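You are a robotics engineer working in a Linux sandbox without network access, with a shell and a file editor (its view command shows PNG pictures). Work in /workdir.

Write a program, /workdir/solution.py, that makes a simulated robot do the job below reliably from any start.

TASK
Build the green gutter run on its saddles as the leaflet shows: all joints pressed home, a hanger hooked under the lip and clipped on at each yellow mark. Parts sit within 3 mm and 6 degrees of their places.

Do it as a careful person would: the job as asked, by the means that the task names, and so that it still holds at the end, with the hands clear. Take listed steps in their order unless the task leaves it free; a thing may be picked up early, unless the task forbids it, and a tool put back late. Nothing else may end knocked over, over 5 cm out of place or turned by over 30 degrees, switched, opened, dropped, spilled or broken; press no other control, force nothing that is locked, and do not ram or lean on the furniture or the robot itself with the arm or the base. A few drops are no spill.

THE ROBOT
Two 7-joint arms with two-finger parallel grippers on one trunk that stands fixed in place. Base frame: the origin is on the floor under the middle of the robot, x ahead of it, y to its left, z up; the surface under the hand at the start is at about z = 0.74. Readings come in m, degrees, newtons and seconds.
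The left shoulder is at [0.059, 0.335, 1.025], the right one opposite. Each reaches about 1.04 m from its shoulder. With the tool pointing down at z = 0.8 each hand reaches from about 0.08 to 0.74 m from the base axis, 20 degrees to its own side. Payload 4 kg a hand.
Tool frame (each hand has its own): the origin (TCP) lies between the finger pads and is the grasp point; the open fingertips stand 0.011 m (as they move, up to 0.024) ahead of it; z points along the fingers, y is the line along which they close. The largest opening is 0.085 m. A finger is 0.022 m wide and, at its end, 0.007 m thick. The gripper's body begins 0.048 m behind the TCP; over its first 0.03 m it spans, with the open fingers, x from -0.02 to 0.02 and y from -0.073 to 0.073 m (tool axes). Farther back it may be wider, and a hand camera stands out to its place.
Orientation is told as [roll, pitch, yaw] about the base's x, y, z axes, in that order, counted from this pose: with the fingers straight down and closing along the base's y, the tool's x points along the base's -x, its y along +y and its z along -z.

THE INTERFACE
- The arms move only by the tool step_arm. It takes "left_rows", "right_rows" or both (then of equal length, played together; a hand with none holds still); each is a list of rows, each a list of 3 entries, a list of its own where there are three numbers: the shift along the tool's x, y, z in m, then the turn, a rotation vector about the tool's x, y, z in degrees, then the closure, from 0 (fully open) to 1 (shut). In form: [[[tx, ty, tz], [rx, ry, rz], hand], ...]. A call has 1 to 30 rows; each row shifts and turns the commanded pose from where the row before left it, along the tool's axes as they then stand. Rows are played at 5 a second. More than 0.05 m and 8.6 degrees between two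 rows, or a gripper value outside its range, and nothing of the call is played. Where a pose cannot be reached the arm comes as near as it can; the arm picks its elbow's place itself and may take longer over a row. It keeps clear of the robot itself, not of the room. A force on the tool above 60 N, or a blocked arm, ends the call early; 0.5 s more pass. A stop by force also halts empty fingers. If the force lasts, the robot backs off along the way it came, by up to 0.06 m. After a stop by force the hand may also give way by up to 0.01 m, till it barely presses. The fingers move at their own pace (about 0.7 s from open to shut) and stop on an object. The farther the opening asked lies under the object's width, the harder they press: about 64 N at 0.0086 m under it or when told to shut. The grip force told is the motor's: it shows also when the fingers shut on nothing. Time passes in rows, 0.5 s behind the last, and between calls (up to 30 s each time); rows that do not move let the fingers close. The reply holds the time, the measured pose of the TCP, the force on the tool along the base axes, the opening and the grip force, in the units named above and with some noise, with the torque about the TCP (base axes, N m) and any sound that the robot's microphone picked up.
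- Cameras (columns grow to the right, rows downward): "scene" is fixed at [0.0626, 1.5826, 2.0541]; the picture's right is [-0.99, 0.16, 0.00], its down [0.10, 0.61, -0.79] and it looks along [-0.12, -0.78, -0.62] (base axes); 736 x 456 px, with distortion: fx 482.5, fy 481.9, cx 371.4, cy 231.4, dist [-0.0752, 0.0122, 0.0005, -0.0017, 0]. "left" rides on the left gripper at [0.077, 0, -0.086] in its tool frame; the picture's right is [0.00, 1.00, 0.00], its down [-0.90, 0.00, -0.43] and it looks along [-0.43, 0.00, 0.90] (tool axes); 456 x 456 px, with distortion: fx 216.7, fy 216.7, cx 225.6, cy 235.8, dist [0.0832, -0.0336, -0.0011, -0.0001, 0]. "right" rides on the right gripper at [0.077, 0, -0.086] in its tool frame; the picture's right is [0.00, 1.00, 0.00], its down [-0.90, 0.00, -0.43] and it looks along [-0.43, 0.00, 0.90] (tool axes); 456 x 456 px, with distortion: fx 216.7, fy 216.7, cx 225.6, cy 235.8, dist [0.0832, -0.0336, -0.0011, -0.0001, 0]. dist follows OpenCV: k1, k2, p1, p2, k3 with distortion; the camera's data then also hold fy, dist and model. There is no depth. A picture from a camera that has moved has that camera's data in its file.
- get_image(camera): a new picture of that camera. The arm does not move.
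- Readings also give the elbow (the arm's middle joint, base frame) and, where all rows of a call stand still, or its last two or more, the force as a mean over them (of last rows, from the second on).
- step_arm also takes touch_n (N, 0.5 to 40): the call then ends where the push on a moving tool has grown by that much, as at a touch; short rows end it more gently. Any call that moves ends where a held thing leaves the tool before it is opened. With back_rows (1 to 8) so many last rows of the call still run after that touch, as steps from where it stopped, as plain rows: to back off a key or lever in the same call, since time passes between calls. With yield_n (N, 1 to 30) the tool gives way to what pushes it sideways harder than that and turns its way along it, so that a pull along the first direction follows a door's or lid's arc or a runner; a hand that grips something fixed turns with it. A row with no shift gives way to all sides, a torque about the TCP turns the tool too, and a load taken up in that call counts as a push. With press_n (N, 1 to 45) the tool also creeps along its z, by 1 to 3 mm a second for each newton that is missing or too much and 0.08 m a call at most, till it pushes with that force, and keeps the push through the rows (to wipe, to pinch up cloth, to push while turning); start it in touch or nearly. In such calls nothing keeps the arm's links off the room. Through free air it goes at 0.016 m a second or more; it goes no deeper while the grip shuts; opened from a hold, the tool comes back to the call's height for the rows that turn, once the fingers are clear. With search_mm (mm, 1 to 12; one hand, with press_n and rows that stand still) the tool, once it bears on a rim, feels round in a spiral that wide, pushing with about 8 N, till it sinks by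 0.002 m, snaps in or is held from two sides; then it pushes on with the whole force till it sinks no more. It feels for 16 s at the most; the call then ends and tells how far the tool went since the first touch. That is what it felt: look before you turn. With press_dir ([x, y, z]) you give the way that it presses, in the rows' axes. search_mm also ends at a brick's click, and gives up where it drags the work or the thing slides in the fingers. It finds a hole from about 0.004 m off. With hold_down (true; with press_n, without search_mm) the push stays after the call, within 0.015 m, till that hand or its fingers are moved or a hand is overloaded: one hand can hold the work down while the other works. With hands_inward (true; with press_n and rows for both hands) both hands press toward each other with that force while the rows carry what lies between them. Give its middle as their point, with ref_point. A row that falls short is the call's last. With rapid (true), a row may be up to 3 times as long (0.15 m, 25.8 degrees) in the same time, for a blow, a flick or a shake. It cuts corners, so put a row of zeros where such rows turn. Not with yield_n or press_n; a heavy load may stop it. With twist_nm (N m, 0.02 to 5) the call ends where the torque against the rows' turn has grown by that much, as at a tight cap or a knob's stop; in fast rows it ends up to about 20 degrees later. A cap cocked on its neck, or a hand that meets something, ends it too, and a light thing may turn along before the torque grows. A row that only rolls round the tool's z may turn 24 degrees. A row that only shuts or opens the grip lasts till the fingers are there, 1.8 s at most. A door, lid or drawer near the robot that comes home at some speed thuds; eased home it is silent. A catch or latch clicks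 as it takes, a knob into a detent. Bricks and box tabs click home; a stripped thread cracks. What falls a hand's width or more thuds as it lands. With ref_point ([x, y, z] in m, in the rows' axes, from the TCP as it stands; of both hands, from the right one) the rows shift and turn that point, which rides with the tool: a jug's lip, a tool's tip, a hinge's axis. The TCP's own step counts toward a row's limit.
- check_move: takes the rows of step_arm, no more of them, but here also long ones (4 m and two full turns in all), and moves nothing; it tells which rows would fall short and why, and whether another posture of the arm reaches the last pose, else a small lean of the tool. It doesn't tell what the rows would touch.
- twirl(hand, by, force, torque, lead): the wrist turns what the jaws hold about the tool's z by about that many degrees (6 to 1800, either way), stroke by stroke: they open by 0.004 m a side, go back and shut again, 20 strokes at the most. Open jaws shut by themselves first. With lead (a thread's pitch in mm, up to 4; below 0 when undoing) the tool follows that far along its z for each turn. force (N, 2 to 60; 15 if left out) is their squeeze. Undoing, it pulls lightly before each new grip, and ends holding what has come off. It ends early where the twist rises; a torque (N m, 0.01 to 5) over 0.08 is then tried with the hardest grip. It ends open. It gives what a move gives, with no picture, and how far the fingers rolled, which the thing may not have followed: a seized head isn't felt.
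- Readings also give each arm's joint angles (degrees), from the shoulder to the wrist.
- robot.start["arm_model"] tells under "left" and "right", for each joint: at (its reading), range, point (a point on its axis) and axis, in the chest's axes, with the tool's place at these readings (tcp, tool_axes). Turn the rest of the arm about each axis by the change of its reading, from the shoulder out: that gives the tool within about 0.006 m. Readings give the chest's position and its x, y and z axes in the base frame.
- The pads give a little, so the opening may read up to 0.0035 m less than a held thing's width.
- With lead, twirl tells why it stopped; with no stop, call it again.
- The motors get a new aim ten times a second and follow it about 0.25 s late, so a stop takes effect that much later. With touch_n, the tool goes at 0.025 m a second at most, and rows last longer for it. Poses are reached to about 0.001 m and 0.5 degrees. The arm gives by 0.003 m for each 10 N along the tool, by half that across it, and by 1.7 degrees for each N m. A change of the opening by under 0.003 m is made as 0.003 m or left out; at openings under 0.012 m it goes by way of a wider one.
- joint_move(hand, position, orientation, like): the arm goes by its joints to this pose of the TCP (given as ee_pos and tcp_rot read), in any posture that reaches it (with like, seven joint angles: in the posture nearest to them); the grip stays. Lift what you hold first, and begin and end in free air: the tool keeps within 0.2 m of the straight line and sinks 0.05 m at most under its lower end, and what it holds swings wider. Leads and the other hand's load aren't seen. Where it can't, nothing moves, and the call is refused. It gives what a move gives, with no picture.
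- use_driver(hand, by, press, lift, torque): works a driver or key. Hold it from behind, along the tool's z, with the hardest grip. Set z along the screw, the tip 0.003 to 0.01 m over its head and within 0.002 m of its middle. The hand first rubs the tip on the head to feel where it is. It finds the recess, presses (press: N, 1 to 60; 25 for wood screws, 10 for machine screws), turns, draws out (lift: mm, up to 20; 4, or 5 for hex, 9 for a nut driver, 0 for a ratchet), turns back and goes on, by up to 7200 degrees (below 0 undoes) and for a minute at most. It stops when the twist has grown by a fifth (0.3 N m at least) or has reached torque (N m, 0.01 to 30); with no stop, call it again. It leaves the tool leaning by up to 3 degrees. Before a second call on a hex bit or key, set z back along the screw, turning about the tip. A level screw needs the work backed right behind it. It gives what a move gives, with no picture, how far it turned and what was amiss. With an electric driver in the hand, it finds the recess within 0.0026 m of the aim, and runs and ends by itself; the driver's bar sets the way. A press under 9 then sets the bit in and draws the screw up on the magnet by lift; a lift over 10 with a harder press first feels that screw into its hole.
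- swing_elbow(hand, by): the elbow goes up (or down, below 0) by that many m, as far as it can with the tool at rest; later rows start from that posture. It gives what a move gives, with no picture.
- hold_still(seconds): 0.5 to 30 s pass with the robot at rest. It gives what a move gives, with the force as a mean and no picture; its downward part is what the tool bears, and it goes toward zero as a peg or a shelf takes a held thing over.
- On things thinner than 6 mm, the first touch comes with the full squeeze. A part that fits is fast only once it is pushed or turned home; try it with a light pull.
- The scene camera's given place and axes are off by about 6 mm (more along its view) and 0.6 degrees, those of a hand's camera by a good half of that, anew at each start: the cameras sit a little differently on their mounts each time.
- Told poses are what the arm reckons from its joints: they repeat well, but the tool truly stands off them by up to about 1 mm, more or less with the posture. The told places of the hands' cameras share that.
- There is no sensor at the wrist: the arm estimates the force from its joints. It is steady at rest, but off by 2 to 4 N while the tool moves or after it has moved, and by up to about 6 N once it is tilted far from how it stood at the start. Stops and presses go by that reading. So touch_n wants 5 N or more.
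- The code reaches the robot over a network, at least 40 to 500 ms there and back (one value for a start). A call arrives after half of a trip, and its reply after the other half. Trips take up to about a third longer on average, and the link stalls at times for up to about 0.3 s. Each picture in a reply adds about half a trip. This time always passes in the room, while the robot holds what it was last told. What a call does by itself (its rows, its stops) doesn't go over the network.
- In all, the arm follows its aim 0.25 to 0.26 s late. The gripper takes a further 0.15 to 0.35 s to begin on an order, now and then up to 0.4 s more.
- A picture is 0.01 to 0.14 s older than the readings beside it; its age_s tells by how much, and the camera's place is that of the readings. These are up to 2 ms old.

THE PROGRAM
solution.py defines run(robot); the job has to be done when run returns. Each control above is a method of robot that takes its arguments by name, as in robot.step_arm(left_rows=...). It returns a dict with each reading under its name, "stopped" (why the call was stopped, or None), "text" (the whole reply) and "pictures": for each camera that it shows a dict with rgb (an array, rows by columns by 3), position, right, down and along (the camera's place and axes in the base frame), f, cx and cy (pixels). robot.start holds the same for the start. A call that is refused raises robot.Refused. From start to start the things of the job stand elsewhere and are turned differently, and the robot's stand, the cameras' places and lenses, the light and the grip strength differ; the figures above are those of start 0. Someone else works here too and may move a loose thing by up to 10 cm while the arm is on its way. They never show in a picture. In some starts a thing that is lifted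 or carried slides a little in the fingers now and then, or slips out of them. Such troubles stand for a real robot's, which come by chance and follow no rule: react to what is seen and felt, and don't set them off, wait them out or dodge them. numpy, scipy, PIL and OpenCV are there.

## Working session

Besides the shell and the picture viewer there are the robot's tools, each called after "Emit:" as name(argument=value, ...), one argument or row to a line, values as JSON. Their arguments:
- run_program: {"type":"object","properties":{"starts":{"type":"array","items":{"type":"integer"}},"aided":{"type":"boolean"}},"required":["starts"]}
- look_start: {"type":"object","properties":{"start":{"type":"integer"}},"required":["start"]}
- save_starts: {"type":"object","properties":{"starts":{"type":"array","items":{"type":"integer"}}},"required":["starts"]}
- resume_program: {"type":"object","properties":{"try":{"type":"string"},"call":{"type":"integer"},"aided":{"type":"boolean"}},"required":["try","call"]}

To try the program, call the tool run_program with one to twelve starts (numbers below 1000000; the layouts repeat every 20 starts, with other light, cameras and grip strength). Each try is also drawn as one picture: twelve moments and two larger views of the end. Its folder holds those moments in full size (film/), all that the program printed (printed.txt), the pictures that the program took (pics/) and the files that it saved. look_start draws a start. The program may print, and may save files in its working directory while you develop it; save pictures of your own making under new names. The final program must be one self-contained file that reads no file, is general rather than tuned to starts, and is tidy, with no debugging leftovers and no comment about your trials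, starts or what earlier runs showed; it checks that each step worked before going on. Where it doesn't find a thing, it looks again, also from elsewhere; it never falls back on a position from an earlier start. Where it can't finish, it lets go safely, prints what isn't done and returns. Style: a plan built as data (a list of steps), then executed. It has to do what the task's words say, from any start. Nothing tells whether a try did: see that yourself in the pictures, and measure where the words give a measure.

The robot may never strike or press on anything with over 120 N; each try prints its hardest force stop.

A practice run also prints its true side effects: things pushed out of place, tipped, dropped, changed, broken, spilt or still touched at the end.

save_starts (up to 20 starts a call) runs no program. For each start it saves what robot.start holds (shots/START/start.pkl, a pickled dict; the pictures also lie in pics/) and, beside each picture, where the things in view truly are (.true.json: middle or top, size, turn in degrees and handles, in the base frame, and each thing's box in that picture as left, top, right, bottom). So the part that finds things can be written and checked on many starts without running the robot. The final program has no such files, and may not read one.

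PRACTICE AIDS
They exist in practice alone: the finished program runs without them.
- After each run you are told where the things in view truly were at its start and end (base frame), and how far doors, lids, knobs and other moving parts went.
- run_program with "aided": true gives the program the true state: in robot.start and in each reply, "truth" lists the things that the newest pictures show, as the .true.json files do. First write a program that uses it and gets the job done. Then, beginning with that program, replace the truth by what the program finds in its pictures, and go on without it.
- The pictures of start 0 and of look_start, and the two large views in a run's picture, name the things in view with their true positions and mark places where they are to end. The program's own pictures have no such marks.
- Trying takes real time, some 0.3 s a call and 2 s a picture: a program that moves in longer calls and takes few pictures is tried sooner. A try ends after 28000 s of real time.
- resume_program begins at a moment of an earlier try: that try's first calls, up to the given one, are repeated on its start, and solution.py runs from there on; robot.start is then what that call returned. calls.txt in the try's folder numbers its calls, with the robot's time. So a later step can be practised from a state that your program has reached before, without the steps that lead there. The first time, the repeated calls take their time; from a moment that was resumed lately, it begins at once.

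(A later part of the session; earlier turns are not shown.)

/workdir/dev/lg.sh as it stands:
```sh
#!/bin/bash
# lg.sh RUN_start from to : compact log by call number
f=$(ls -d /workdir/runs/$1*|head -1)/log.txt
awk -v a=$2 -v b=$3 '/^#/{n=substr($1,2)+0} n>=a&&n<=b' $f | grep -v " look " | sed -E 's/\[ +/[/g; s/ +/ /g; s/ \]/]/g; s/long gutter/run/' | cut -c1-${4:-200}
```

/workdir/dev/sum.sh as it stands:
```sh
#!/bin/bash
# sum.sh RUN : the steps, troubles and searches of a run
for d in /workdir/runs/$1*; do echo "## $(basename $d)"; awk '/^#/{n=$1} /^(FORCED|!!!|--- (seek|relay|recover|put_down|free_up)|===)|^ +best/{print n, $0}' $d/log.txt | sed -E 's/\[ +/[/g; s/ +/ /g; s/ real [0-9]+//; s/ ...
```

```bash
cd /workdir && cat src/j_steps.py
```

```text
# ---------------------------------------------------------------- the steps

SIDE = 15.0  # from the TCP to the flat side of the open gripper
SADDLE = -238.0  # the near face of the short gutter's first saddle
HARDEST = 54  # the most that a joint is pressed with
ATTEMPTS = 5  # at each step
HOOKING = [(-30, 110, 30), (-36, 64, 30), (-47, 63.5, 30), (-52, 65, 30), (-56.5, 67, 22), (-59, 67.5, 15),
           (-58, 67.5, 8), (-55, 67, 4), (-54, 67, 0)]  # the way of a hanger's heel: x, z and tilt


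def hanger_place(y, x, z, tilt):
    """A hanger whose heel, the foot of its hook, is at this place, with its back end raised by the tilt."""
    return at(x, y, z) @ turn("y", -tilt) @ at(58.5, 0, -6)


class Job(Handling):

    # ---- pressing

    def along(self, arm, by):
        """The arm's aim, shifted along the run."""
        return at(*(by * self.long.T[:3, 1])) @ arm.aim

    def end_post(self, arm, yaw, end, gap):
        """Where the side of an open gripper stands square before an end of the run."""
        return self.long.T @ at(8, end + arm.sign * (SIDE + gap), -5) @ down(yaw)

    def stand_by(self, arm, yaw, end):
        arm.jaws(OPEN)
        self.travel(arm, at(z=125) @ self.end_post(arm, yaw, end, 13))
        if self.track_run([self.rig.look(arm)]) < GLIMPSED and arm is self.left:
            raise Trouble("the long gutter is not where it should be")
        post = self.end_post(arm, yaw, end, 13)
        arm.go(at(z=125) @ post, at(z=30) @ post, speed=100)
        if arm.go(post, touch_n=14, may_stop=True):
            raise Trouble("something is in the way at the gutter's end")
        arm.tare()
        self.posted.append(arm)

    def squeeze(self, part, share=1.0, square=(), most=HARDEST):
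        """Both hands press toward each other, harder and harder, until a part snaps home. Returns whether it did.

        With a share under 1, the right hand takes only that much of the push and a saddle the rest.
        The hands that are to stay square work against the tilt that the push gives them."""
        arms, attitudes = self.rig.arms, {arm: arm.aim[:3, :3] for arm in square}
        span = self.left.T[1, 3] - self.right.T[1, 3]
        try:
            for want in range(5, most + 1, 4):
                if self.rig.snaps or self.left.T[1, 3] - self.right.T[1, 3] < span - 22:
                    break
                pushes = vec(*(arm.sign * arm.force @ self.long.T[:3, 1] for arm in arms))
                steps = (0.7 * (want * vec(1, share) - (pushes if share < 1 else pushes.mean()))).clip(-3, 4)
                # An arm that lags far behind its aim soon counts as blocked, so the last push is a brief one.
                last = most == HARDEST and (want > most - 4 or max(apart(arm.T, arm.aim)[0] for arm in arms) > 32)
                if last:
                    steps = max(most - pushes[0], 8) * vec(1, share ** 0.5)
                goals = {arm: self.along(arm, -arm.sign * step) for arm, step in zip(arms, steps.clip(None, 20))}
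                for arm, attitude in attitudes.items():
                    goals[arm] = goals[arm] @ screw(0.7 * unscrew(pose(rotation=arm.T[:3, :3].T @ attitude)))
                ways = {arm: [T] for arm, T in goals.items()}
                if self.rig.go(ways, speed=100 if last else 15, pause=2, may_stop=True) or last:
                    break
        finally:
            if self.rig.snaps:
                self.join(part)
            self.rig.go({arm: [arm.T] for arm in self.rig.arms}, speed=40, pause=2, may_stop=True)
        return part in self.run

    def press_home(self, arm, part, **how):
        """Lifts a sleeve that has come in low till it bears the gutter's end, which sets its height, and presses it on.

        Returns whether it snapped."""
        for _ in range(3):
            arm.go(at(z=4.5) @ arm.aim, speed=10)
            if self.squeeze(part, **how):
                return True
        return False

    def press_down(self, arm, is_home):
        """Presses straight down, harder and harder, until a part is home. Returns whether it is."""
        start = arm.aim
        for _ in range(14):
            if is_home() or arm.force[2] > HARDEST or arm.go(at(z=-4) @ arm.aim, speed=25, may_stop=True):
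                break
        home = is_home()
        arm.go(start, speed=60, may_stop=True)
        return home

    def join(self, part):
        """Counts a part as fixed to the run."""
        part.T = self.long.T @ part.seat
        self.run.append(part)
        self.rig.snaps = 0
        for arm in self.rig.arms:
            arm.load, arm.trail = None, []

    def lies_at(self, part, place, within):
        if part.T is None:
            self.seek(part)
        return part.shape.gap(part.T, self.long.T @ place) < within

    # ---- the leaflet's steps

    def put_joiner(self, joiner):
        """The joiner is held by its lip, and a saddle backs its floor against the other hand's push."""
        left, right = self.rig.arms
        self.take([joiner], [right], [joiner.seat])
        self.stand_by(left, 90, LONG)
        self.bring(right, at(0, -38, -2) @ joiner.seat)
        left.go(self.end_post(left, 90, LONG, 0), speed=20)
        self.slide_on(right, at(z=-2) @ joiner.seat)
        self.shift_run(SADDLE + JOINER + 4 - (inv(self.board.T) @ self.long.T @ joiner.seat)[1, 3])
        if not self.press_home(right, joiner, share=0.53):
            raise Trouble("the joiner does not snap")
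        # The press leaves a strain in the grip that can spring the joint; it is let out while the joint is kept shut.
        left.go(self.along(left, -7), speed=15)
        self.let_go(right)
        self.withdraw(right)
        left.go(self.along(left, 17), speed=20)
        self.place_run(self.long.T @ at(y=-2))
        self.raise_hands()

    def shift_run(self, by):
        """Both hands, which have the run between them, slide it along its saddles."""
        self.rig.go({arm: [self.along(arm, by)] for arm in self.rig.arms}, speed=30, pause=2)
        self.place_run(self.long.T @ at(y=by))

    def slide_on(self, arm, place):
        """Slides the held part along the run into its place, against the other hand.

        Where its rim catches, it is drawn back and tried a little to one side."""
        clear, goal = arm.aim, self.tool_for(arm, place)
        for x, z in ((0, 0), (2, 0), (-2, 0), (0, 2), (2, 2), (-2, 2), (0, -2)):
            aside = at(*self.long.T[:3, :3] @ (x, 0, z))
            arm.go(*([aside @ clear] if x or z else []), aside @ goal, speed=20, pause=2)
            held_apart = sum(hand.sign * (hand.T[1, 3] - hand.aim[1, 3]) for hand in self.rig.arms)
            if held_apart < 7:
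                if x or z:
                    arm.go(goal, speed=10)
                return
            arm.go(aside @ clear, speed=30)
        raise Trouble(f"the {arm.load.name} catches on the way in")

    def put_short(self, short):
        left, right = self.rig.arms
        if not self.lies_at(short, at(y=-4) @ short.seat, 6):
            self.take([short], [right], [short.seat])
            self.stand_by(left, 90, LONG)
            astray = inv(self.board.T @ self.home) @ self.long.T
            saddled = inv(astray) @ at(y=astray[1, 3] - 38) @ short.seat
            self.bring(right, at(z=16) @ saddled)
            right.go(self.tool_for(right, at(z=1.5) @ saddled), touch_n=8, may_stop=True)
            if not self.lies_at(short, saddled, 5):
                raise Trouble("the short gutter does not sink into its saddles")
            right.go(self.tool_for(right, at(0, -36, 1) @ short.seat), speed=20)
            left.go(self.end_post(left, 90, LONG, 0), speed=20)
            self.slide_on(right, at(0, -2, 0.5) @ short.seat)
            self.let_go(right)
            self.withdraw(right)
        else:
            self.stand_by(left, 90, LONG)
            left.go(self.end_post(left, 90, LONG, 0), speed=20)
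        end = (inv(self.long.T) @ short.T)[1, 3] - SHORT
        self.stand_by(right, 270, end)
        right.go(self.end_post(right, 270, end, 0), speed=20)
        self.shift_run(2 - (inv(self.board.T @ self.home) @ self.long.T)[1, 3])
        if not self.squeeze(short):
            raise Trouble("the short gutter does not snap")
        self.rig.go({arm: [self.along(arm, arm.sign * 10)] for arm in self.rig.arms}, speed=30)
        self.raise_hands()

    def read_marks(self):
        for lean, y in ((-35, 0), (-25, 0), (-35, -160), (-35, 160)):
            arm = self.left if y > 0 else self.right
            self.travel(arm, self.viewpoint(arm, apply(self.long.T, (40, y - 257 * (y == 0), 0)), (0, lean, 180), 220))
            views = [self.rig.look(arm)]
            self.track_run(views)
            for gutter in (self.long, self.named("short gutter")):
                for mark in yellow_marks(gutter, views, self.without(gutter)):
                    mark += (inv(self.long.T) @ gutter.T)[1, 3]
                    if all(abs(mark - known) > 20 for known in self.marks):
                        self.marks = sorted([*self.marks, mark])
            if len(self.marks) == 3:
                return
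        raise Trouble("the three yellow marks are not found")

    def put_hanger(self, number):
        y = self.marks[number]
        way = [hanger_place(y, *point) for point in HOOKING]
        hangers = [part for part in self.loose if part.name == "hanger"]
        strayed = [part for part in hangers if part.last_seen is not None]
        arm = self.take(strayed[:1] or hangers, self.rig.arms, [way[0], way[-1]])
        hanger = arm.load
        hanger.seat = hanger_place(y, -55, 67.5, 0)
        self.bring(arm, way[0])
        arm.go(self.tool_for(arm, way[1]), speed=60)
        self.aim_at(arm, way[1])
        arm.go(*(self.tool_for(arm, place) for place in way[2:4]), speed=20, pause=0)
        self.sight(arm)
        arm.go(*(self.tool_for(arm, place) for place in way[3:6]), speed=20, spin=10, pause=0)
        self.sight(arm)
        if np.linalg.norm(arm.force) > 12:
            raise Trouble("the hanger's hook does not go under the lip")
        for place in way[5:]:
            arm.creep(self.tool_for(arm, place), speed=20, spin=10)
        arm.creep(at(z=-5) @ arm.aim, speed=25)
        arm.go(arm.T, speed=40)
        self.let_go(arm)
        self.press_clip(arm, hanger)

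    def press_clip(self, arm, hanger):
        """Presses a hooked hanger's clip down over the back wall with the shut fingertips, which feel its height."""
        hanger.T = self.long.T @ hanger.seat
        top = hanger.T @ at(61, 0, 30) @ leaning(15) @ at(z=-fingertip(0))
        self.withdraw(arm, 50)
        arm.jaws(0)
        arm.settle(at(z=20) @ top, speed=100)
        arm.tare()
        arm.go(at(z=-4) @ top, speed=25)
        clipped = self.press_down(arm, lambda: arm.force[2] > 18 and abs(arm.T[2, 3] - top[2, 3]) < 2.5)
        self.withdraw(arm, 60)
        if not clipped:
            hanger.lose()
            raise Trouble("the hanger does not clip on")
        self.join(hanger)

    def carry_inward(self, arm):
        """Takes a round part low over the board to the gutter's front: lifted near an edge, it could fall off."""
        place = (inv(self.long.T) @ arm.load.T)[:3, 3]
        if place[2] < BOARD_TOP + 20 and np.linalg.norm(place[:2] - (-105, HOLE[1])) > 70:
            relief = Relief(self.without(arm.load), 6)
            for x in (-105, -120, -140):
                goal = self.tool_for(arm, at(x, HOLE[1], BOARD_TOP + 8))
                if arm.reaches(goal) and relief.room(apply(goal, arm.bulk)) > 6:
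                    return self.travel(arm, goal)

    def lower_into(self, arm, heights):
        """Lowers the held part, by sight, through these heights over its seat and on till it is borne."""
        part = arm.load
        self.carry_inward(arm)
        self.travel(arm, self.tool_for(arm, at(z=heights[0]) @ part.seat))
        for height in heights[1:]:
            self.aim_at(arm, at(z=height) @ part.seat)
        arm.go(self.tool_for(arm, part.seat), touch_n=9, may_stop=True)
        arm.go(arm.T, speed=20)
        if not self.lies_at(part, part.seat, 13):
            raise Trouble(f"the {part.name} does not go in")

    def put_outlet(self, outlet):
        if not self.lies_at(outlet, outlet.seat, 8):
            arm = self.take([outlet], self.rig.arms, [outlet.seat])
            self.lower_into(arm, (125, 90, 36))
            self.let_go(arm, 66)
            outlet.T = self.long.T @ outlet.seat
            arm.go(outlet.T @ at(z=70) @ down(180), speed=60)
        else:
            arm = min(self.rig.arms, key=lambda arm: arm.stretch(outlet.T @ down(180)))
            self.travel(arm, outlet.T @ at(z=150) @ down(180))
        arm.jaws(44)
        arm.go(outlet.T @ at(z=65) @ down(180), speed=60)
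        arm.tare()
        arm.go(outlet.T @ at(z=33 + fingertip(44)) @ down(180), speed=25)
        if not self.press_down(arm, lambda: self.rig.snaps > 0):
            outlet.lose()
            raise Trouble("the outlet does not snap")
        self.join(outlet)
        self.withdraw(arm, 100)
        self.check_run()  # a fingertip that slides off the flange takes the run along

    def put_strainer(self, strainer):
        if not self.lies_at(strainer, strainer.seat, 4):
            arm = self.take([strainer], self.rig.arms, [strainer.seat])
            self.lower_into(arm, (115, 70, 28))
            self.let_go(arm, 68)
            self.withdraw(arm)
            agree = fit([strainer], [self.rig.look(arm)], self.things, vec(2, 2, 5, 4, 4, 0.1))
            if agree < SEEN or not self.lies_at(strainer, strainer.seat, 5):
                strainer.lose()
                raise Trouble("the strainer is not seen in the outlet")
        self.join(strainer)

    def carry_cap(self, arm):
        """Takes a cap to the run's end so low that, should it slip, it meets the board before it leaves the pads."""
        cap = arm.load
        place = at(0, arm.sign * 45, -2) @ cap.seat
        for _ in range(4):
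            stand, way = arm.aim, self.way(arm, self.tool_for(arm, place))
            if arm.go(*way, touch_n=9, may_stop=True):
                arm.go(way[0], speed=30)
            else:
                self.sight_across(arm)
                if cap.shape.gap(arm.held, inv(arm.grip.tool)) < 10:
                    arm.trail = []
                    return
                stand = self.long.T @ at(z=cap.slot[2, 3] + 2) @ place @ arm.grip.tool
            arm.go(at(z=-2) @ stand, touch_n=7, may_stop=True)
            self.let_go(arm, 13)
            arm.settle(stand, speed=30)
            self.grasp(cap, arm, arm.grip, stand)
        raise Trouble(f"the {cap.name} keeps sliding in the fingers")

    def press_cap(self, arm):
        """Presses a held cap on, while the other hand backs the run. If it does not snap, it is drawn back."""
        cap, other = arm.load, arm.other
        if arm is self.left:
            end = self.named("short gutter").seat[1, 3] - SHORT
            self.stand_by(other, 90, end)
            other.go(self.end_post(other, 90, end, 0), speed=20)
        else:
            self.hold(other, cap_grips(self.named("left cap")))
        arm.settle(self.tool_for(arm, at(0, arm.sign * 22, -2) @ cap.seat), speed=40, spin=10)
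        arm.tare()
        self.slide_on(arm, at(0, arm.sign * 1.5, -2) @ cap.seat)
        low = arm.T[2, 3]
        snapped = self.press_home(arm, cap, square=[arm], most=45)
        arm.go(at(z=low + 3 - arm.T[2, 3]) @ arm.aim, speed=10)
        if snapped:
            self.let_go(arm, 15)
        else:
            arm.go(self.tool_for(arm, at(0, arm.sign * 45, 1) @ cap.seat), speed=30)
        if arm is self.left:
            other.go(self.along(other, -10), speed=30)
        else:
            other.jaws(15)
        return snapped

    def put_cap(self, cap):
        arm = self.take([cap], [self.left if cap.name == "left cap" else self.right], [cap.seat])
        for _ in range(3):  # it may slide in the fingers after it has been looked at
            self.carry_cap(arm)
            if self.press_cap(arm):
                return self.raise_hands()
            self.posted = []
            self.withdraw(arm.other)
        raise Trouble(f"the {cap.name} does not snap")

    def carry_run(self, goal):
        """Both hands, which hold the run, take it to a pose in step with each other."""
        start, six = self.long.T, unscrew(inv(self.long.T) @ goal)
        shares = np.linspace(0, 1, int(self.long.shape.gap(start, goal) / 3) + 2)[1:]
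        moves = [start @ screw(share * six) @ inv(start) for share in shares]
        self.rig.go({arm: [move @ arm.aim for move in moves] for arm in self.rig.arms}, pause=0)
        self.place_run(goal)

    def centre_run(self, within=1.2):
        """Sets the run back where the long gutter lay at first, with a hand on the back wall near each end."""
        for leeway in (0, 0.5, 1, 1.5):
            self.inspect()
            home = self.board.T @ self.home
            if max(part.shape.gap(part.T, home @ inv(self.long.T) @ part.T) for part in self.run) < within + leeway:
                return
            far = (-310, -225) if self.named("short gutter") in self.run else ()
            for arm, ys in (self.left, (70, 0, -30) if far else (140, 70, 0)), (self.right, far or (-95,)):
                cap = self.named(f"{arm.side} cap")
                self.hold(arm, wall_grips(ys) + (cap_grips(cap) if cap in self.run else []))
            goals = {arm: home @ inv(self.long.T) @ arm.T for arm in self.rig.arms}
            if self.off_saddles:  # it has to go over their cheeks
                lifted = at(z=max(8, 16 + home[2, 3] - self.long.T[2, 3])) @ self.long.T
                for T in lifted, at(z=14) @ home, at(z=3) @ home:
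                    self.carry_run(T)
            for _ in range(5):
                for arm in goals:
                    arm.aim = arm.T
                self.rig.go({arm: [T] for arm, T in goals.items()}, speed=15, spin=10, pause=2)
                if max(apart(arm.T, T)[0] for arm, T in goals.items()) < 0.7:
                    break
            self.place_run(home)
            self.release_run()
        raise Trouble("the run does not come to lie in its place")

    def stand_clear(self):
        """Backs both hands out and lays down what they hold."""
        for arm in sorted(self.rig.arms, key=lambda arm: bool(arm.load)):
            if arm.load:
                arm.retrace()
            elif arm.trail:
                arm.aim = arm.T
                arm.jaws(max(arm.width, 18))
                self.withdraw(arm)
        if self.home is not None:
            self.raise_hands()
        for arm in self.rig.arms:
            if arm.load:
                self.put_down(arm)
            arm.jaws(OPEN)

    def count_losses(self):
        """After a joint has come apart: finds the part that has to be put on again."""
        views = self.inspect()
        ends = [part for part in self.run[1:] if part.slot is not None]
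        gone = [cap for cap in ends if fit([cap], views, self.things, vec(1, 1, 1, 1, 1, 1)) < SEEN]
        for part in gone or [part for part in self.run if part.name in ("joiner", "short gutter")][-1:]:
            self.run.remove(part)
            part.lose()
        self.rig.snaps = self.rig.pops = 0

    def recover(self):
        """Makes ready for another attempt: the hands empty, the run on its saddles."""
        self.stand_clear()
        if self.rig.pops:
            self.count_losses()
        if self.home is not None:
            self.centre_run(6)


@dataclass
class Step:
    what: str
    action: Callable
    part: str = None  # the part that it puts on the run
    number: int = None  # which hanger
    failures: int = 0
    finished: bool = False

    def done(self, job):
        if self.part is None:
            return self.finished
        return sum(part.name == self.part for part in job.run) > (self.number or 0)

    def carry_out(self, job):
        arguments = [] if self.part is None else [job.named(self.part) if self.number is None else self.number]
        self.action(job, *arguments)
        self.finished = True


def plan():
    return [Step("find the board and the parts", Job.survey),
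            Step("press the joiner onto the long gutter", Job.put_joiner, "joiner"),
            Step("press the short gutter into the joiner", Job.put_short, "short gutter"),
            Step("find the yellow marks", Job.read_marks),
            *(Step(f"hook and clip on hanger {number + 1}", Job.put_hanger, "hanger", number) for number in range(3)),
            Step("press the outlet into its hole", Job.put_outlet, "outlet"),
            Step("set the strainer into the outlet", Job.put_strainer, "strainer"),
            Step("press on the left cap", Job.put_cap, "left cap"),
            Step("press on the right cap", Job.put_cap, "right cap"),
            Step("set the run in its place on the saddles", Job.centre_run)]


def execute(job, steps):
    """Carries out the steps in their order; after a trouble it goes on with the first one that is not done."""
    troubled, refused = False, job.rig.robot.Refused
    while todo := [step for step in steps if not step.done(job)]:
        step = todo[0]
        if step.failures == ATTEMPTS:
            with suppress(Trouble, refused):
                job.stand_clear()
            print("not done:", "; ".join(step.what for step in todo))
            return
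        try:
            if troubled:
                job.recover()
            else:
                step.carry_out(job)
            troubled = False
        except (Trouble, refused) as trouble:
            print(f"{step.what}: {trouble}")
            troubled = True
            step.failures += 1
    print("the gutter run is built")


def run(robot):
    execute(Job(robot), plan())
```

```bash
cd /workdir && dev/sum.sh 100_start433 | cut -c1-160; dev/lg.sh 100_start433 55 135 190
```

```text
## 100_start433
 === find the board and the parts (state 0)
#5 best 0.48  long gutter [520.4 99.2 832.7] [-0. -0.6 0.4] err[0.4 -0.8 -0.3] y-90.0 t0
#23 best 0.45  joiner [-163.6 -255.1 11.1] [0.1 -0. -0.2] err[-0.6 0.9 0.1] y0.0 t90
#23 best 0.69  short gutter [-162.8 -429.1 8.8] [-0. 0.3 -0. ] err[0.2 0.9 -0.2] y0.0 t90
#23 best 0.65  hanger [-153.9 -69.5 -15.7] [-0.1 0. -14.2] err[1.1 -0.5 -0.7] y-104.0 t1
#23 best 0.64  hanger [-162.2 -10.5 -15.8] [-0. 0.1 -0.1] err[0.8 -0.5 -0.8] y-90.0 t1
#23 best 0.60  hanger [-162.2 -159.4 -15.8] [-0. -0.1 -0.1] err[0.8 0.6 -0.8] y-90.0 t1
#23 best 0.80  outlet [-126.9 52.3 -19.5] [0. -0. -175.5] err[0.1 -0.7 0.5] y-84.0 t0
#23 best 0.68  strainer [-0. 338.6 1.8] [-0. -0. 27.1] err[-0. -0.4 0.8] y147.0 t0
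#29 === press the joiner onto the long gutter (state 29)
#59 !!! put_joiner Trouble a joint has come apart
#59 --- recover []
#99 === press the joiner onto the long gutter (state 99)
#99 --- seek ['joiner']
#108 best 0.61  joiner [-0.5 -203.5 11.1] [0. -0. -0.5] err[-0.5 0.5 0.1] y0.0 t90
#138 === press the short gutter into the joiner (state 138)
#177 === find the yellow marks (state 177)
#179 === hook and clip on hanger 1 (state 179)
#214 === hook and clip on hanger 2 (state 214)
#252 === hook and clip on hanger 3 (state 252)
#288 === press the outlet into its hole (state 288)
#326 === set the strainer into the outlet (state 326)
#353 === press on the left cap (state 353)
#385 === press on the right cap (state 385)
#418 === set the run in its place on the saddles (state 418)
#55 [148] L[10.5 131.1 -5.4][-0.1 0. 89.6] F[-1 0 0] w85.3 d1.2 R[-64.1 -217.4 96.9][0.1 0.8 269.7] F[0 -1 -4] w2.0 d0.4 
#56 [150] L[10.1 130.5 -5.5][-0.3 0. 89.5] F[-4 10 2] w85.3 d7.1 
#57 [151] R[-64.2 -217.5 97.1][0.1 0.8 269.8] F[0 -1 -3] w18.0 d0.3 
#58 [153] R[-63.1 -217.4 167.4][0.1 0.8 269.8] F[-1 -1 -2] w18.0 d0.4 
#59 [155] L[10.9 140.6 -5.4][-0.1 0. 89.6] F[-1 0 0] w85.3 d1.4 heard: pop
!!! put_joiner Trouble a joint has come apart
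--- recover [] real 334
#60 [157] L[10.2 141.3 64.9][-0.1 0. 89.6] F[-1 1 -1] w85.3 d1.0 
#61 [158] L[10.6 141.8 138.7][-0.2 -0.1 89.6] F[0 -2 -1] w85.3 d0.7 R[-63.1 -217.6 167.1][0.1 0.8 269.8] F[-1 -1 -3] w18.0 d0.4 
#62 [160] R[-63.1 -217.6 167.2][0.1 0.8 269.8] F[0 -1 -3] w85.3 d0.1 
--- inspect [] real 338
#63 [165] L[-115.1 149.3 168.1][-0.3 -24.9 180.] F[1 0 -2] w85.3 d0.3 R[-115.3 -200.8 168.4][-0.1 -25. 180.2] F[0 0 -1] w85.3 d0.4 
#66 [168] L[-33.6 58.6 201.1][0.3 0.1 180.2] F[0 0 -1] w85.3 d0.6 R[-33.3 -342. 200.3][0.1 -0.1 180.3] F[0 0 -2] w85.3 d1.3 
 fit 0.74 n964 board [-70.2 -101.1 -19.5] [-0. -0. -0.] moved[-0. 0.1 -0.] 
 fit 0.72 n1119 run [1.9 -43. 44.8] [-0. -0. -0.5] moved[1.2 0.9 0.] err[-0.1 -0. -0.2] y-90.0 t0
--- centre_run [6] real 347
--- inspect [] real 347
#69 [173] L[-114.2 149.3 167.8][-0.2 -25.1 179.8] F[0 0 0] w85.3 d0.9 R[-114.2 -199.9 168.2][-0.2 -25.1 179.6] F[-1 1 -2] w85.3 d1.3 
#72 [176] L[-33.8 59.1 200.7][-0. 0.1 180.1] F[-1 1 0] w85.3 d0.7 R[-33.1 -341.4 200.8][-0. 0.3 180.2] F[1 1 -1] w85.3 d0.6 
 fit 0.73 n971 board [-70.3 -101.4 -19.5] [-0. -0. -0.] moved[-0.1 -0.3 -0.] 
 fit 0.86 n942 run [1.7 -43.5 44.8] [-0. -0. -0.5] moved[1.2 -0.5 0.] err[-0.3 -0.5 -0.2] y-90.0 t0
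--- hold ['left'] real 355
#75 [180] L[-33.9 59.3 200.8][-0. 0. 180.1] F[-1 1 0] w18.0 d0.2 
#76 [184] L[64.9 96.2 115.2][-0.1 0.1 269.3] F[0 0 -1] w18.0 d0.3 
#77 [185] L[64.7 96.3 118.3][-0.2 0. 269.8] F[0 0 -1] w18.0 d0.5 
#78 [188] L[65.1 96.1 70.2][0.2 -0.2 269.5] F[0 0 0] w18.0 d0.4 
#79 [189] L[65.4 95.9 70.4][0.2 -0.2 269.7] F[0 -1 0] w2.4 d0.7 
--- hold ['right'] real 363
#80 [191] R[-33.6 -341. 201.2][-0.1 0.2 180.2] F[0 1 -2] w17.6 d0.8 
#81 [195] R[62.7 -138.5 115.1][-0. 0. 269.2] F[1 2 -2] w17.6 d0.6 
#82 [196] R[62.7 -139.6 118.5][-0. 0. 269.7] F[0 2 -3] w17.6 d0.7 
#83 [198] R[62.5 -138.5 118.][-0. 0. 269.7] F[-1 2 -3] w17.6 d0.6 
#84 [200] R[62.8 -138.9 69.5][-0. 0. 269.7] F[1 -1 -3] w17.6 d0.6 
#85 [202] R[62.5 -138.9 69.5][-0. 0. 269.3] F[1 -1 -3] w2.4 d0.6 
#86 [206] L[63.8 139.5 70.5][0.2 -0.2 270.1] F[0 2 -1] w2.4 d0.7 R[62.8 -95.7 69.5][-0. 0. 269.9] F[-2 -1 2] w2.4 d0.7 
#87 [208] L[63.4 139.9 70.7][0.2 -0.3 270.1] F[1 2 -1] w2.4 d0.6 R[62.5 -95.3 69.8][-0. -0.1 269.9] F[0 -2 3] w2.4 d0.5 
#88 [209] L[62.4 139.5 70.4][0.2 -0.3 269.7] F[0 0 0] w18.0 d0.7 
#89 [210] R[62. -95.4 69.5][-0. -0.1 269.9] F[0 0 1] w18.0 d0.2 
#90 [212] L[61.5 138.7 140.3][0.2 -0.3 269.6] F[-1 1 -1] w18.0 d0.9 
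#91 [214] L[61.6 138.8 140.1][0.2 -0.3 269.6] F[-1 1 -1] w84.8 d0.2 
#92 [215] R[61.4 -94.6 140.][-0. -0.2 270.] F[0 0 2] w18.0 d1.1 
#93 [217] R[61.5 -94.8 139.7][-0.1 -0.1 269.9] F[0 0 2] w84.8 d0.4 
--- inspect [] real 406
#94 [222] L[-114.7 148.2 168.][0.2 -25. 180.] F[-1 0 -1] w84.8 d0.7 R[-115.7 -200.9 168.8][-0.1 -25. 179.4] F[0 2 1] w84.8 d0.9 
#97 [225] L[-33.1 58.9 201.2][-0.1 0.1 180.1] F[-1 2 -1] w84.8 d0.2 R[-32.5 -341.3 200.7][-0. 0.1 180.3] F[-1 1 2] w84.8 d1.0 
 fit 0.72 n978 board [-70.1 -101.1 -19.5] [-0. -0. -0.] moved[0.2 0.3 -0.] 
 fit 0.82 n980 run [0.6 0.1 44.8] [-0. -0. -0.1] moved[-0.2 0.7 -0.] err[0.6 -0.9 -0.2] y-90.0 t0
=== press the joiner onto the run (state 99)
--- put_joiner ['joiner'] real 415
--- take [] real 415
--- seek ['joiner'] real 415
#100 [230] L[-90. 349.6 250.][-0.1 -0.1 180.1] F[-1 0 0] w84.8 d0.6 
#101 [234] R[0.4 -198.3 176.9][-10.3 0.2 270.] F[0 1 1] w84.8 d1.1 
#103 [239] R[-119.2 -203.9 141.5][-0.1 -25.3 179.9] F[0 1 0] w84.8 d0.7 
#105 [242] R[5.6 -204.4 176.2][0.2 10.3 180.3] F[1 1 1] w84.8 d1.5 
#107 [246] R[-0.3 -208.9 177.9][9.9 -0.3 89.9] F[0 -1 1] w84.8 d0.6 
 fit 0.85 n903 run [0.4 1.8 44.8] [-0. -0. -0.1] moved[-0.2 1.7 0.] err[0.4 0.8 -0.2] y-90.0 t0
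 best 0.61 n659 [0.61, 0.32, 0.12, 0.61] joiner [-0.5 -203.5 11.1] [0. -0. -0.5] err[-0.5 0.5 0.1] y0.0 t90
#109 [258] R[-66.7 -215.8 107.8][-0.1 0. 269.3] F[-1 1 0] w84.8 d0.9 
 fit 0.67 n155 joiner [-0.5 -204.2 11.1] [-0. -0. -0.1] moved[0. -0.7 -0.] err[-0.5 -0.2 0.1] y0.0 t90
#111 [260] R[-66.6 -215.8 108.][-0.1 0. 269.3] F[-1 1 0] w18.4 d0.2 
#112 [262] R[-66. -217.9 104.8][-0.1 -0. 270.1] F[0 0 1] w18.4 d0.3 
#113 [264] R[-66.3 -217.5 62.6][0.4 -0. 269.8] F[0 -1 2] w18.4 d0.4 
#114 [266] R[-66.1 -217.4 62.5][0.2 -0.1 269.9] F[0 0 2] w2.0 d0.3 
#116 [271] L[7.3 189.4 119.4][0.2 0.3 90.1] F[0 1 0] w84.8 d1.0 
 fit 0.90 n148 run [0.1 1.1 44.8] [-0. -0. -0.1] moved[-0.3 -0.7 0.] err[0.1 0.1 -0.2] y-90.0 t0
#118 [274] L[8. 189.8 25.7][-0.3 -0.1 89.6] F[-1 0 0] w84.8 d1.0 
#119 [276] L[8. 189.4 -4.3][-0.3 -0.1 89.7] F[0 1 0] w84.8 d0.8 
#120 [280] R[-66.5 -211.1 91.6][0.2 0.1 270.] F[-1 -1 1] w2.0 d0.8 
 follow 0.95 [-0.8 0. 0.] joiner [-1.2 -197.8 40.9] [-0. 0.1 0.] err[-0.2 0.2 0.9] y0.0 t90
 fit 0.63 n72 run [0.1 1.2 44.8] [-0. -0. -0.] moved[0. 0.2 0.] err[0.1 0.2 -0.2] y-90.0 t0
#122 [281] R[-66.4 -211. 91.9][0.2 0.1 269.9] F[-1 -1 1] w2.0 d0.5 
#123 [283] L[8.3 177.1 -4.2][-0.3 -0.1 89.7] F[-1 0 1] w84.8 d1.3 
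#124 [286] R[-65.4 -173.1 91.3][0.2 0.1 269.9] F[3 1 0] w2.0 d0.7 
#125 [289] L[7.8 131.6 -4.5][-0.3 -0.1 89.7] F[-2 0 0] w84.8 d0.7 R[-65.8 -217.2 90.9][0.2 0.1 269.9] F[0 0 1] w2.0 d1.1 
#126 [290] R[-65.8 -217.7 95.4][0.1 0.1 269.9] F[1 0 -2] w2.0 d0.8 
--- squeeze ['joiner'] real 487
#127 [292] L[8.2 131.4 -4.5][-0.5 -0.1 89.5] F[-2 4 -1] w84.8 d3.6 R[-65.5 -217.3 95.][0. 0.1 269.8] F[2 -4 -1] w2.0 d1.8 
#128 [294] L[8.2 131.1 -4.5][-0.7 -0.1 89.5] F[-3 9 0] w84.8 d6.4 R[-65.4 -217.5 95.2][0. 0.1 269.8] F[2 -4 -2] w2.0 d2.5 
#129 [295] L[8.2 131. -4.6][-0.8 -0.1 89.4] F[-3 12 0] w84.8 d9.0 R[-65.4 -217.3 95.1][0. 0.1 269.8] F[3 -7 -2] w2.0 d4.0 
#130 [297] L[8.3 130.8 -4.8][-1. -0.1 89.4] F[-4 16 -1] w84.8 d12.0 R[-65.4 -217.3 95.1][-0.1 0.1 269.7] F[2 -9 -1] w2.0 d5.4 
#131 [298] L[8.4 130.8 -4.8][-1. -0.1 89.3] F[-4 21 0] w84.8 d15.2 R[-65.2 -216.7 95.1][-0.2 0.1 269.6] F[2 -12 0] w2.0 d6.2 
#132 [299] L[8.5 129.7 -4.9][-1. -0.1 89.3] F[-4 23 0] w84.8 d16.7 R[-65.2 -217. 95.1][-0.2 0.1 269.7] F[2 -14 0] w2.0 d7.5 heard: snap
#133 [301] L[9.2 130.3 -4.1][-1.1 -0.1 89.3] F[-2 -1 -1] w84.8 d1.2 R[-65.1 -216.7 94.8][-0.1 0. 269.8] F[2 1 0] w2.0 d0.4 
#134 [303] L[8.8 129.4 -4.1][-1.3 -0.1 89.4] F[-2 8 0] w84.8 d6.8 
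#135 [304] R[-65.1 -216.3 94.7][-0.1 0. 269.9] F[1 1 2] w18.0 d0.8 
```

```bash
cd /workdir && dev/lg.sh 100_start433 40 59 190; grep -l "come apart" runs/*/log.txt | tail -20; for r in 415 423 424 432 433 434; do echo "#### $r"; awk '/=== set the strainer/{p=1} /=== press on the left cap/{p=0} p' runs/100_start$r/log.txt | grep -v " look " | sed -E 's/\[ +/[/g; s/ +/ /g; s/ \]/]/g' | cut -c1-130 | sed -n 8,16p; done
```

```text
#40 [121] L[7.9 188.5 25.3][0.2 -0. 90.] F[2 -2 0] w85.3 d0.5 
#41 [124] L[8.6 189.4 -5.][0.2 0. 90.1] F[2 -1 0] w85.3 d1.3 
#42 [128] R[-65.1 -213.1 93.7][0.4 -0.3 269.9] F[0 -1 0] w2.0 d1.9 
 follow 0.98 [0.3 -0. -0.] joiner [0.6 -199.5 42.2] [0.1 -0.3 -0.1] err[-0.4 -0.5 0.2] y0.0 t90
 fit 0.62 n89 run [0.5 0.6 44.8] [-0. -0. 0.] moved[0.3 0.1 0.] err[0.5 0.6 -0.2] y-90.0 t0
#44 [130] R[-66.5 -212.3 92.9][0.4 -0.3 269.9] F[0 -1 1] w2.0 d1.0 
#45 [131] R[-65.4 -212.1 92.5][0.4 0.3 269.9] F[0 0 2] w2.0 d0.3 
#46 [132] L[8.8 176.2 -4.6][0.2 0. 90.1] F[0 0 0] w85.3 d1.3 
#47 [136] R[-64.7 -173.9 93.1][0.3 0.3 269.8] F[1 0 -3] w2.0 d0.9 
#48 [138] L[8.2 132.2 -4.7][0. 0.1 89.9] F[-2 1 1] w85.3 d1.1 R[-65.1 -218.4 93.5][0.5 -0.1 269.9] F[0 0 0] w2.0 d0.8 
#49 [140] R[-65. -218.7 96.7][0.4 0.3 269.9] F[1 2 -4] w2.0 d0.8 
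--- squeeze ['joiner'] real 305
#50 [141] L[9.1 132. -5.1][0. -0. 89.8] F[-2 5 0] w85.3 d4.1 R[-64.5 -217.7 96.8][0.3 0.3 269.8] F[0 -3 -2] w2.0 d2.4 
#51 [143] L[9.1 131.7 -5.3][-0.1 0. 89.8] F[-2 9 1] w85.3 d6.3 R[-64.6 -217.8 96.8][0.3 0.2 269.8] F[2 -4 -4] w2.0 d3.7 
#52 [144] L[9. 131.6 -5.3][-0.3 0.1 89.7] F[-1 13 -1] w85.3 d9.0 R[-64.5 -217.7 97.][0.2 0.3 269.7] F[1 -7 -3] w2.0 d5.5 
#53 [145] L[8.8 131.5 -5.5][-0.4 0.1 89.7] F[-2 16 0] w85.3 d11.6 R[-64.5 -217.3 96.9][0.1 0.4 269.7] F[0 -9 -3] w2.0 d6.5 
#54 [147] L[9.5 130.4 -5.6][-0.5 0. 89.6] F[-2 20 0] w85.3 d13.9 R[-64.5 -217.5 97.][-0.1 0.4 269.8] F[0 -13 -2] w2.0 d8.1 heard: snap
#55 [148] L[10.5 131.1 -5.4][-0.1 0. 89.6] F[-1 0 0] w85.3 d1.2 R[-64.1 -217.4 96.9][0.1 0.8 269.7] F[0 -1 -4] w2.0 d0.4 
#56 [150] L[10.1 130.5 -5.5][-0.3 0. 89.5] F[-4 10 2] w85.3 d7.1 
#57 [151] R[-64.2 -217.5 97.1][0.1 0.8 269.8] F[0 -1 -3] w18.0 d0.3 
#58 [153] R[-63.1 -217.4 167.4][0.1 0.8 269.8] F[-1 -1 -2] w18.0 d0.4 
#59 [155] L[10.9 140.6 -5.4][-0.1 0. 89.6] F[-1 0 0] w85.3 d1.4 heard: pop
!!! put_joiner Trouble a joint has come apart
--- recover [] real 334
runs/059_start17/log.txt
runs/076_start200/log.txt
runs/076_start301/log.txt
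runs/078_start306/log.txt
runs/083_start313/log.txt
runs/083_start316/log.txt
runs/098_start410/log.txt
runs/100_start433/log.txt
#### 415
#274 [496] L[-249.8 216.3 52.4][-8.5 -5.2 122.1] F[0 0 2] w72.4 d0.6 
#275 [498] L[-245.9 210.8 11.4][-8.5 -5.2 122.1] F[0 1 2] w72.4 d0.2 
#276 [500] L[-245.8 211.2 11.7][-8.1 -5.5 122.1] F[1 -1 2] w54.3 d0.7 
#278 [503] L[-217.8 211.1 11.7][-8.1 -5.5 122.1] F[0 -1 1] w54.3 d1.4 stopped in row 2 (left hand): the force on the tool changed 
#279 [506] L[-103.5 21.3 19.7][0. -10. 179.7] F[0 1 1] w54.3 d0.5 
#280 [509] L[24.4 21.4 146.3][-0.3 -9.7 179.7] F[0 1 2] w54.3 d1.3 
 follow 0.66 [-0.4 -0. 0.] strainer [24.7 21.4 136.] [-0.2 0.2 -0.3] err[0.7 0.4 0.] y42.0 t1
 fit 0.33 n278 long gutter [2.7 1. 44.] [0. -0. -0.2] moved[-0.3 -0. 0.] err[0.7 0. -1.] y-90.0 t0
#282 [514] L[22.7 21.5 101.5][-0.3 -9.7 179.7] F[1 0 2] w54.3 d0.9 
#### 423
#293 [643] L[-28.9 347.9 52.7][0.7 -10. 181.9] F[1 0 0] w72.3 d0.8 
#294 [644] L[-29.9 348.5 51.8][0.2 -9.9 182.] F[1 0 0] w72.3 d0.7 
#295 [647] L[-21.9 348.4 10.4][0.2 -9.9 182.] F[0 1 1] w72.3 d0.5 
#296 [648] L[-22. 348.5 10.8][0.2 -9.9 182.] F[0 0 1] w54.7 d0.2 
#298 [654] L[-101.6 24. 18.7][-0.1 -9.9 180.2] F[1 1 1] w54.7 d0.3 
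#299 [658] L[25. 23.7 146.8][-0.3 -9.8 179.7] F[1 0 0] w55.0 d0.5 
 follow 0.60 [0. -0. -0.] strainer [24.8 23.7 136.5] [-0.2 0.1 -0.3] err[-0.2 -0.3 -1.5] y23.0 t0
 fit 0.30 n241 long gutter [3.2 4.1 43.6] [0. 0. -0.1] moved[-0.5 0.4 0.] err[0.2 1.1 -1.4] y-90.0 t0
#301 [663] L[24.7 23.2 101.1][0.2 -10. 179.6] F[1 0 1] w55.0 d0.5 
#### 424
#286 [543] L[2.2 342.3 53.1][-6.4 -7.8 138.8] F[0 0 -1] w72.4 d0.6 
#287 [546] L[7.8 337.5 11.3][-6.4 -7.8 139.3] F[-2 0 -2] w72.4 d0.2 
#288 [548] L[7.7 337.5 11.2][-6.4 -7.7 139.3] F[-2 0 -2] w55.7 d0.1 
#290 [555] L[-99.8 20.5 19.6][0.1 -9.9 180.2] F[-1 0 -2] w55.2 d2.1 
#291 [559] L[24.9 21.1 146.3][0.1 -10.3 180.2] F[-1 0 -2] w55.2 d0.4 
 follow 0.65 [-0.4 -0. 0.] strainer [24.8 21.1 136.4] [0.1 -0.3 0.2] err[-0.2 -0.9 -0.6] y156.0 t0
 fit 0.35 n250 long gutter [2.9 1.4 43.9] [0. 0. -0.] moved[-1. 0.6 0.] err[-0.1 -0.6 -1.1] y-90.0 t0
#293 [564] L[23.3 21. 101.4][-0.4 -9.8 179.8] F[0 1 -1] w55.2 d0.8 
#294 [565] L[24.3 20.9 101.8][0.1 -9.9 180.2] F[0 0 -1] w55.2 d0.8 
#### 432
#263 [431] L[26.6 345.6 50.6][-6.3 -18.9 161.4] F[0 -1 -1] w72.0 d0.3 
#264 [433] L[40.7 341.2 10.7][-6.5 -18.8 160.9] F[0 1 -1] w72.0 d0.7 
#265 [435] L[40.6 341.6 10.9][-6.5 -19.1 160.8] F[1 1 -1] w54.0 d0.6 
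#267 [441] L[-106.2 24.5 19.2][-0.2 -20.2 179.8] F[-1 1 -1] w54.0 d1.3 
#268 [444] L[21.6 25.9 146.6][-0.1 -20.3 180.1] F[-1 0 -1] w54.0 d1.5 
 follow 0.74 [-0.3 -0.2 0.1] strainer [21.1 25.9 136.9] [-0.1 -0.1 0.1] err[-0.9 -0.1 -1.1] y14.0 t0
 fit 0.28 n122 long gutter [1.3 4.3 43.9] [0. -0. 0.1] moved[0.8 0. 0.] err[1.3 -0.7 -1.1] y-90.0 t0
#270 [446] L[22. 23.5 101.1][0.1 -20.3 180.6] F[0 1 -2] w54.0 d0.9 
#271 [447] L[21.9 24.5 101.][0.4 -20.3 180.] F[0 1 -2] w54.0 d0.1 
#### 433
#331 [617] L[-6.3 343.3 53.2][-5.7 -8.4 147.] F[1 0 0] w72.1 d0.7 
#332 [618] L[-7.2 342.7 54.2][-5.1 -8.5 147.4] F[2 0 0] w72.1 d0.9 
#333 [620] L[-0.9 339.2 12.4][-5.1 -8.5 147.4] F[1 0 -1] w72.1 d0.5 
#334 [622] L[-0.9 339.2 13.][-5.1 -8.5 147.4] F[1 0 2] w55.2 d1.0 
#336 [629] L[-102.7 20.6 19.7][0.3 -10.1 179.7] F[0 0 -1] w55.2 d1.4 
#337 [632] L[23.6 20. 148.3][-0.2 -10. 179.7] F[2 0 0] w55.2 d0.2 
 follow 0.67 [-0.2 0. 0.] strainer [23.9 20. 137.3] [-0.1 -0.2 -0.3] err[-0.1 -0. 0.3] y179.0 t0
 fit 0.35 n278 long gutter [3.1 -0.4 44.8] [-0. -0. -0.3] moved[0.3 -0.5 0.] err[1.1 -0.4 -0.2] y-90.0 t0
#339 [637] L[23.5 18.8 103.5][-0.2 -9.9 179.7] F[0 0 -1] w55.2 d0.8 
#### 434
#262 [492] L[-236.6 223.3 53.6][9.3 -3.7 246.7] F[1 1 -1] w72.2 d0.7 
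#263 [493] L[-235.7 223.6 54.7][9.2 -4.1 246.9] F[0 0 -1] w72.2 d0.8 
#264 [496] L[-233. 229.8 13.4][9.2 -4.2 246.8] F[1 1 -1] w72.2 d0.8 
#265 [497] L[-232.9 229.6 13.8][9.2 -4.2 246.9] F[1 1 -1] w54.8 d1.2 
#267 [500] L[-215.9 229.7 13.9][9.2 -4.2 246.9] F[0 0 -1] w54.8 d1.6 
#268 [504] L[-101.9 21.4 23.3][-0.4 -10.6 180.] F[0 2 -2] w54.8 d1.7 
#269 [507] L[25.3 21.3 149.5][0.1 -10.1 180.] F[-1 0 -2] w54.8 d0.8 
 follow 0.72 [-1.5 -0. 0.] strainer [25.5 21.3 139.9] [0.1 -0. 0.] err[0.5 -0.7 2.9] y64.0 t0
 fit 0.30 n227 long gutter [4.1 1.5 45.7] [-0. -0. -0.2] moved[0.1 -0.4 0.] err[1.1 -0.5 0.7] y-90.0 t0
```

```bash
cd /workdir && cat dev/hooks.py | head -120; head -20 runs/100_start433/calls.txt | cut -c1-200; grep -h "heard" runs/*/log.txt | sed -E 's/.*heard:/heard:/' | cut -c1-60 | sort | uniq -c | sort -rn | head -20
```

```text
# ================= DEV HOOKS
import pickle,time,os,traceback
np.set_printoptions(suppress=True,precision=1,linewidth=200)
_log=open('log.txt','w',buffering=1)
J=open('joints.txt','w',buffering=1)
def log(*a): print(*a,file=_log)
class D: n=0; job=None; truth=None; pic=0; G=np.zeros(3); t0=time.time(); depth=0
_NAMES={'long gutter':'long','short gutter':'short','left cap':'left-hand','right cap':'right-hand'}
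def _truth(t):
    if not D.truth or t.name=='board': return ''
    c=[u for u in D.truth if _NAMES.get(t.name,t.name) in u['name']]
    if not c: return ''
    p=apply(t.T,t.shape.cloud); m=t.middle; u=min(c,key=lambda u:np.linalg.norm(np.array(u['centre'])*1000-m))
    return f"err{m-np.array(u['centre'])*1000} y{u.get('yaw')} t{u.get('tilt')}"
def _pose(t): return f"{t.name} {t.middle-D.G} {Rot.from_matrix(t.T[:3,:3]).as_euler('xyz',degrees=True)}"
_call=Rig.call
def call(self,control,**k):
    r=_call(self,control,**k); D.n+=1; l=self.now
    s=' '.join(x for x in l['text'].split('\n') if x.startswith('heard') or 'reach' in x)
    out=f"#{D.n} [{l['clock']:.0f}]"
    for a in self.arms:
        if f'{a.side}_rows' in k or k.get('hand')==a.side:
            st=stance(a.T); out+=f" {a.side[0].upper()}{st[:3]-D.G}{st[3:]} F{a.force.round().astype(int)} w{a.width:.1f} d{apart(a.T,a.aim)[0]:.1f}"
            J.write(f"{D.n} {a.side} {a.read('joint angles')} {a.read('elbow')*1000} {a.read('wrist_force')}\n")
    log(out,(r or '')[:90],s[:70]); return r
Rig.call=call
def look(self,arm):
    r=self.robot.get_image(camera=arm.side); D.n+=1; D.truth=r.get('truth'); pic=r['pictures'][arm.side]
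    v=View(pic,arm.camera,[a.hand for a in self.arms]); v.n=D.n; j=D.job
    pickle.dump(dict(pic={k:(cv2.imencode('.png',x)[1] if k=='rgb' else x) for k,x in pic.items()},side=arm.side,truth=D.truth,hands=[(a.T,a.width) for a in self.arms],error=arm.camera.error,wood=arm.camera.wood,
        things=[(t.name,t.T) for t in j.things],load=[j.things.index(a.load) if a.load in j.things else None for a in self.arms],run=[j.things.index(t) for t in j.run if t in j.things]),open(f'v{D.n:03d}.pkl','wb'))
    log(f"#{D.n} look {arm.side}"); return v
Rig.look=look
def _wrapfit(f,name):
    def g(things,*a,**k):
        D.depth+=1; before=things[0].T
        try: r=f(things,*a,**k)
        finally: D.depth-=1
        if not D.depth:
            t=things[0]; mv='' if before is None else f"moved{t.middle-apply(before,t.shape.middle)}"
            log(f"     {name} {r:.2f} n{getattr(fit0,'n',0) or getattr(globals()['fit'],'n',0)} {getattr(globals()['best_fit'],'all','') if name=='best' else ''} {_pose(t)} {mv} {_truth(t)}")
        return r
    return g
fit0=fit; fit=_wrapfit(fit,'fit'); best_fit=_wrapfit(best_fit,'best')
_init=Bench.__init__
def init(self,robot): D.job=self; _init(self,robot)
Bench.__init__=init
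def _wrapstep(cls,name):
    f=getattr(cls,name)
    def g(self,*a,**k):
        log(f"--- {name} {[getattr(x,'name',getattr(x,'side',x)) for x in a if not isinstance(x,(list,tuple,np.ndarray))]} real {time.time()-D.t0:.0f}")
        try: r=f(self,*a,**k)
        except Exception as e:
            log('!!!',name,type(e).__name__,e if isinstance(e,Trouble) else traceback.format_exc()); raise
        if name=='find_board': D.G=np.r_[np.round(self.long.T[:2,3]/10)*10,788]
        if name in('survey','read_marks'): log('marks',np.array(self.marks),'level',self.level,[a.camera.error for a in self.rig.arms])
        return r
    setattr(cls,name,g)
for _n in dir(Job):
    if _n.startswith('put_') or _n in STEPS_LOGGED: _wrapstep(Job,_n)

_follow=Likeness.follow
def follow(self,view,part,tool):
    r=_follow(self,view,part,tool); log(f"     follow {r:.2f} {Likeness.info[0]} {_pose(part)} {_truth(part)}"); return r
Likeness.follow=follow

# state for resumed runs
def _save(job,name):
    pickle.dump(dict(G=D.G,things=[t.T for t in (job.board,job.long,*job.parts)],seats=[p.seat for p in job.parts],run=[job.parts.index(p) for p in job.run[1:]],home=job.home,marks=job.marks,
        cams=[(a.camera.error,a.camera.wood) for a in job.rig.arms],closure=[a.closure for a in job.rig.arms],aims=[a.aim for a in job.rig.arms]),open(name,'wb'))
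def _load(job,name):
    d=pickle.load(open(name,'rb')); D.G=d['G']
    for t,T in zip((job.board,job.long,*job.parts),d['things']): t.T=T
    for p,s in zip(job.parts,d['seats']): p.seat=s
    job.run+=[job.parts[i] for i in d['run']]; job.home=d['home']; job.marks=d['marks']
    for a,c,cl,aim in zip(job.rig.arms,d['cams'],d['closure'],d['aims']): a.camera.error,a.camera.wood=c; a.closure=cl; a.aim=aim
_carry=Step.carry_out
def carry_out(self,job):
    if job.home is not None: _save(job,f's{D.n:03d}.pkl')
    log(f'=== {self.what} (state {D.n})'); return _carry(self,job)
Step.carry_out=carry_out
_can=Arm.can_pass
def can_pass(self,*way):
    r=_can(self,*way); D.n+=1; log(f'#{D.n} can_pass',self.side,r,stance(way[1])-np.r_[D.G,0,0,0],stance(way[-1])-np.r_[D.G,0,0,0]); return r
Arm.can_pass=can_pass
1 9.8 s joint_move
2 18.6 s joint_move
3 20.8 s step_arm
4 21.0 s get_image
5 21.4 s get_image
6 36.5 s step_arm
7 36.7 s get_image
8 37.1 s get_image
9 41.1 s step_arm
10 41.4 s get_image
11 41.7 s get_image
12 46.0 s step_arm
13 46.2 s get_image
14 46.6 s get_image
15 49.8 s step_arm
16 50.0 s get_image
17 50.4 s get_image
18 54.7 s step_arm
19 54.9 s get_image
20 55.3 s get_image
    360 heard: snap
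     10 heard: pop
      9 heard: thud
      2 heard: thud, thud
      2 heard: snap | stops so far: 1
```

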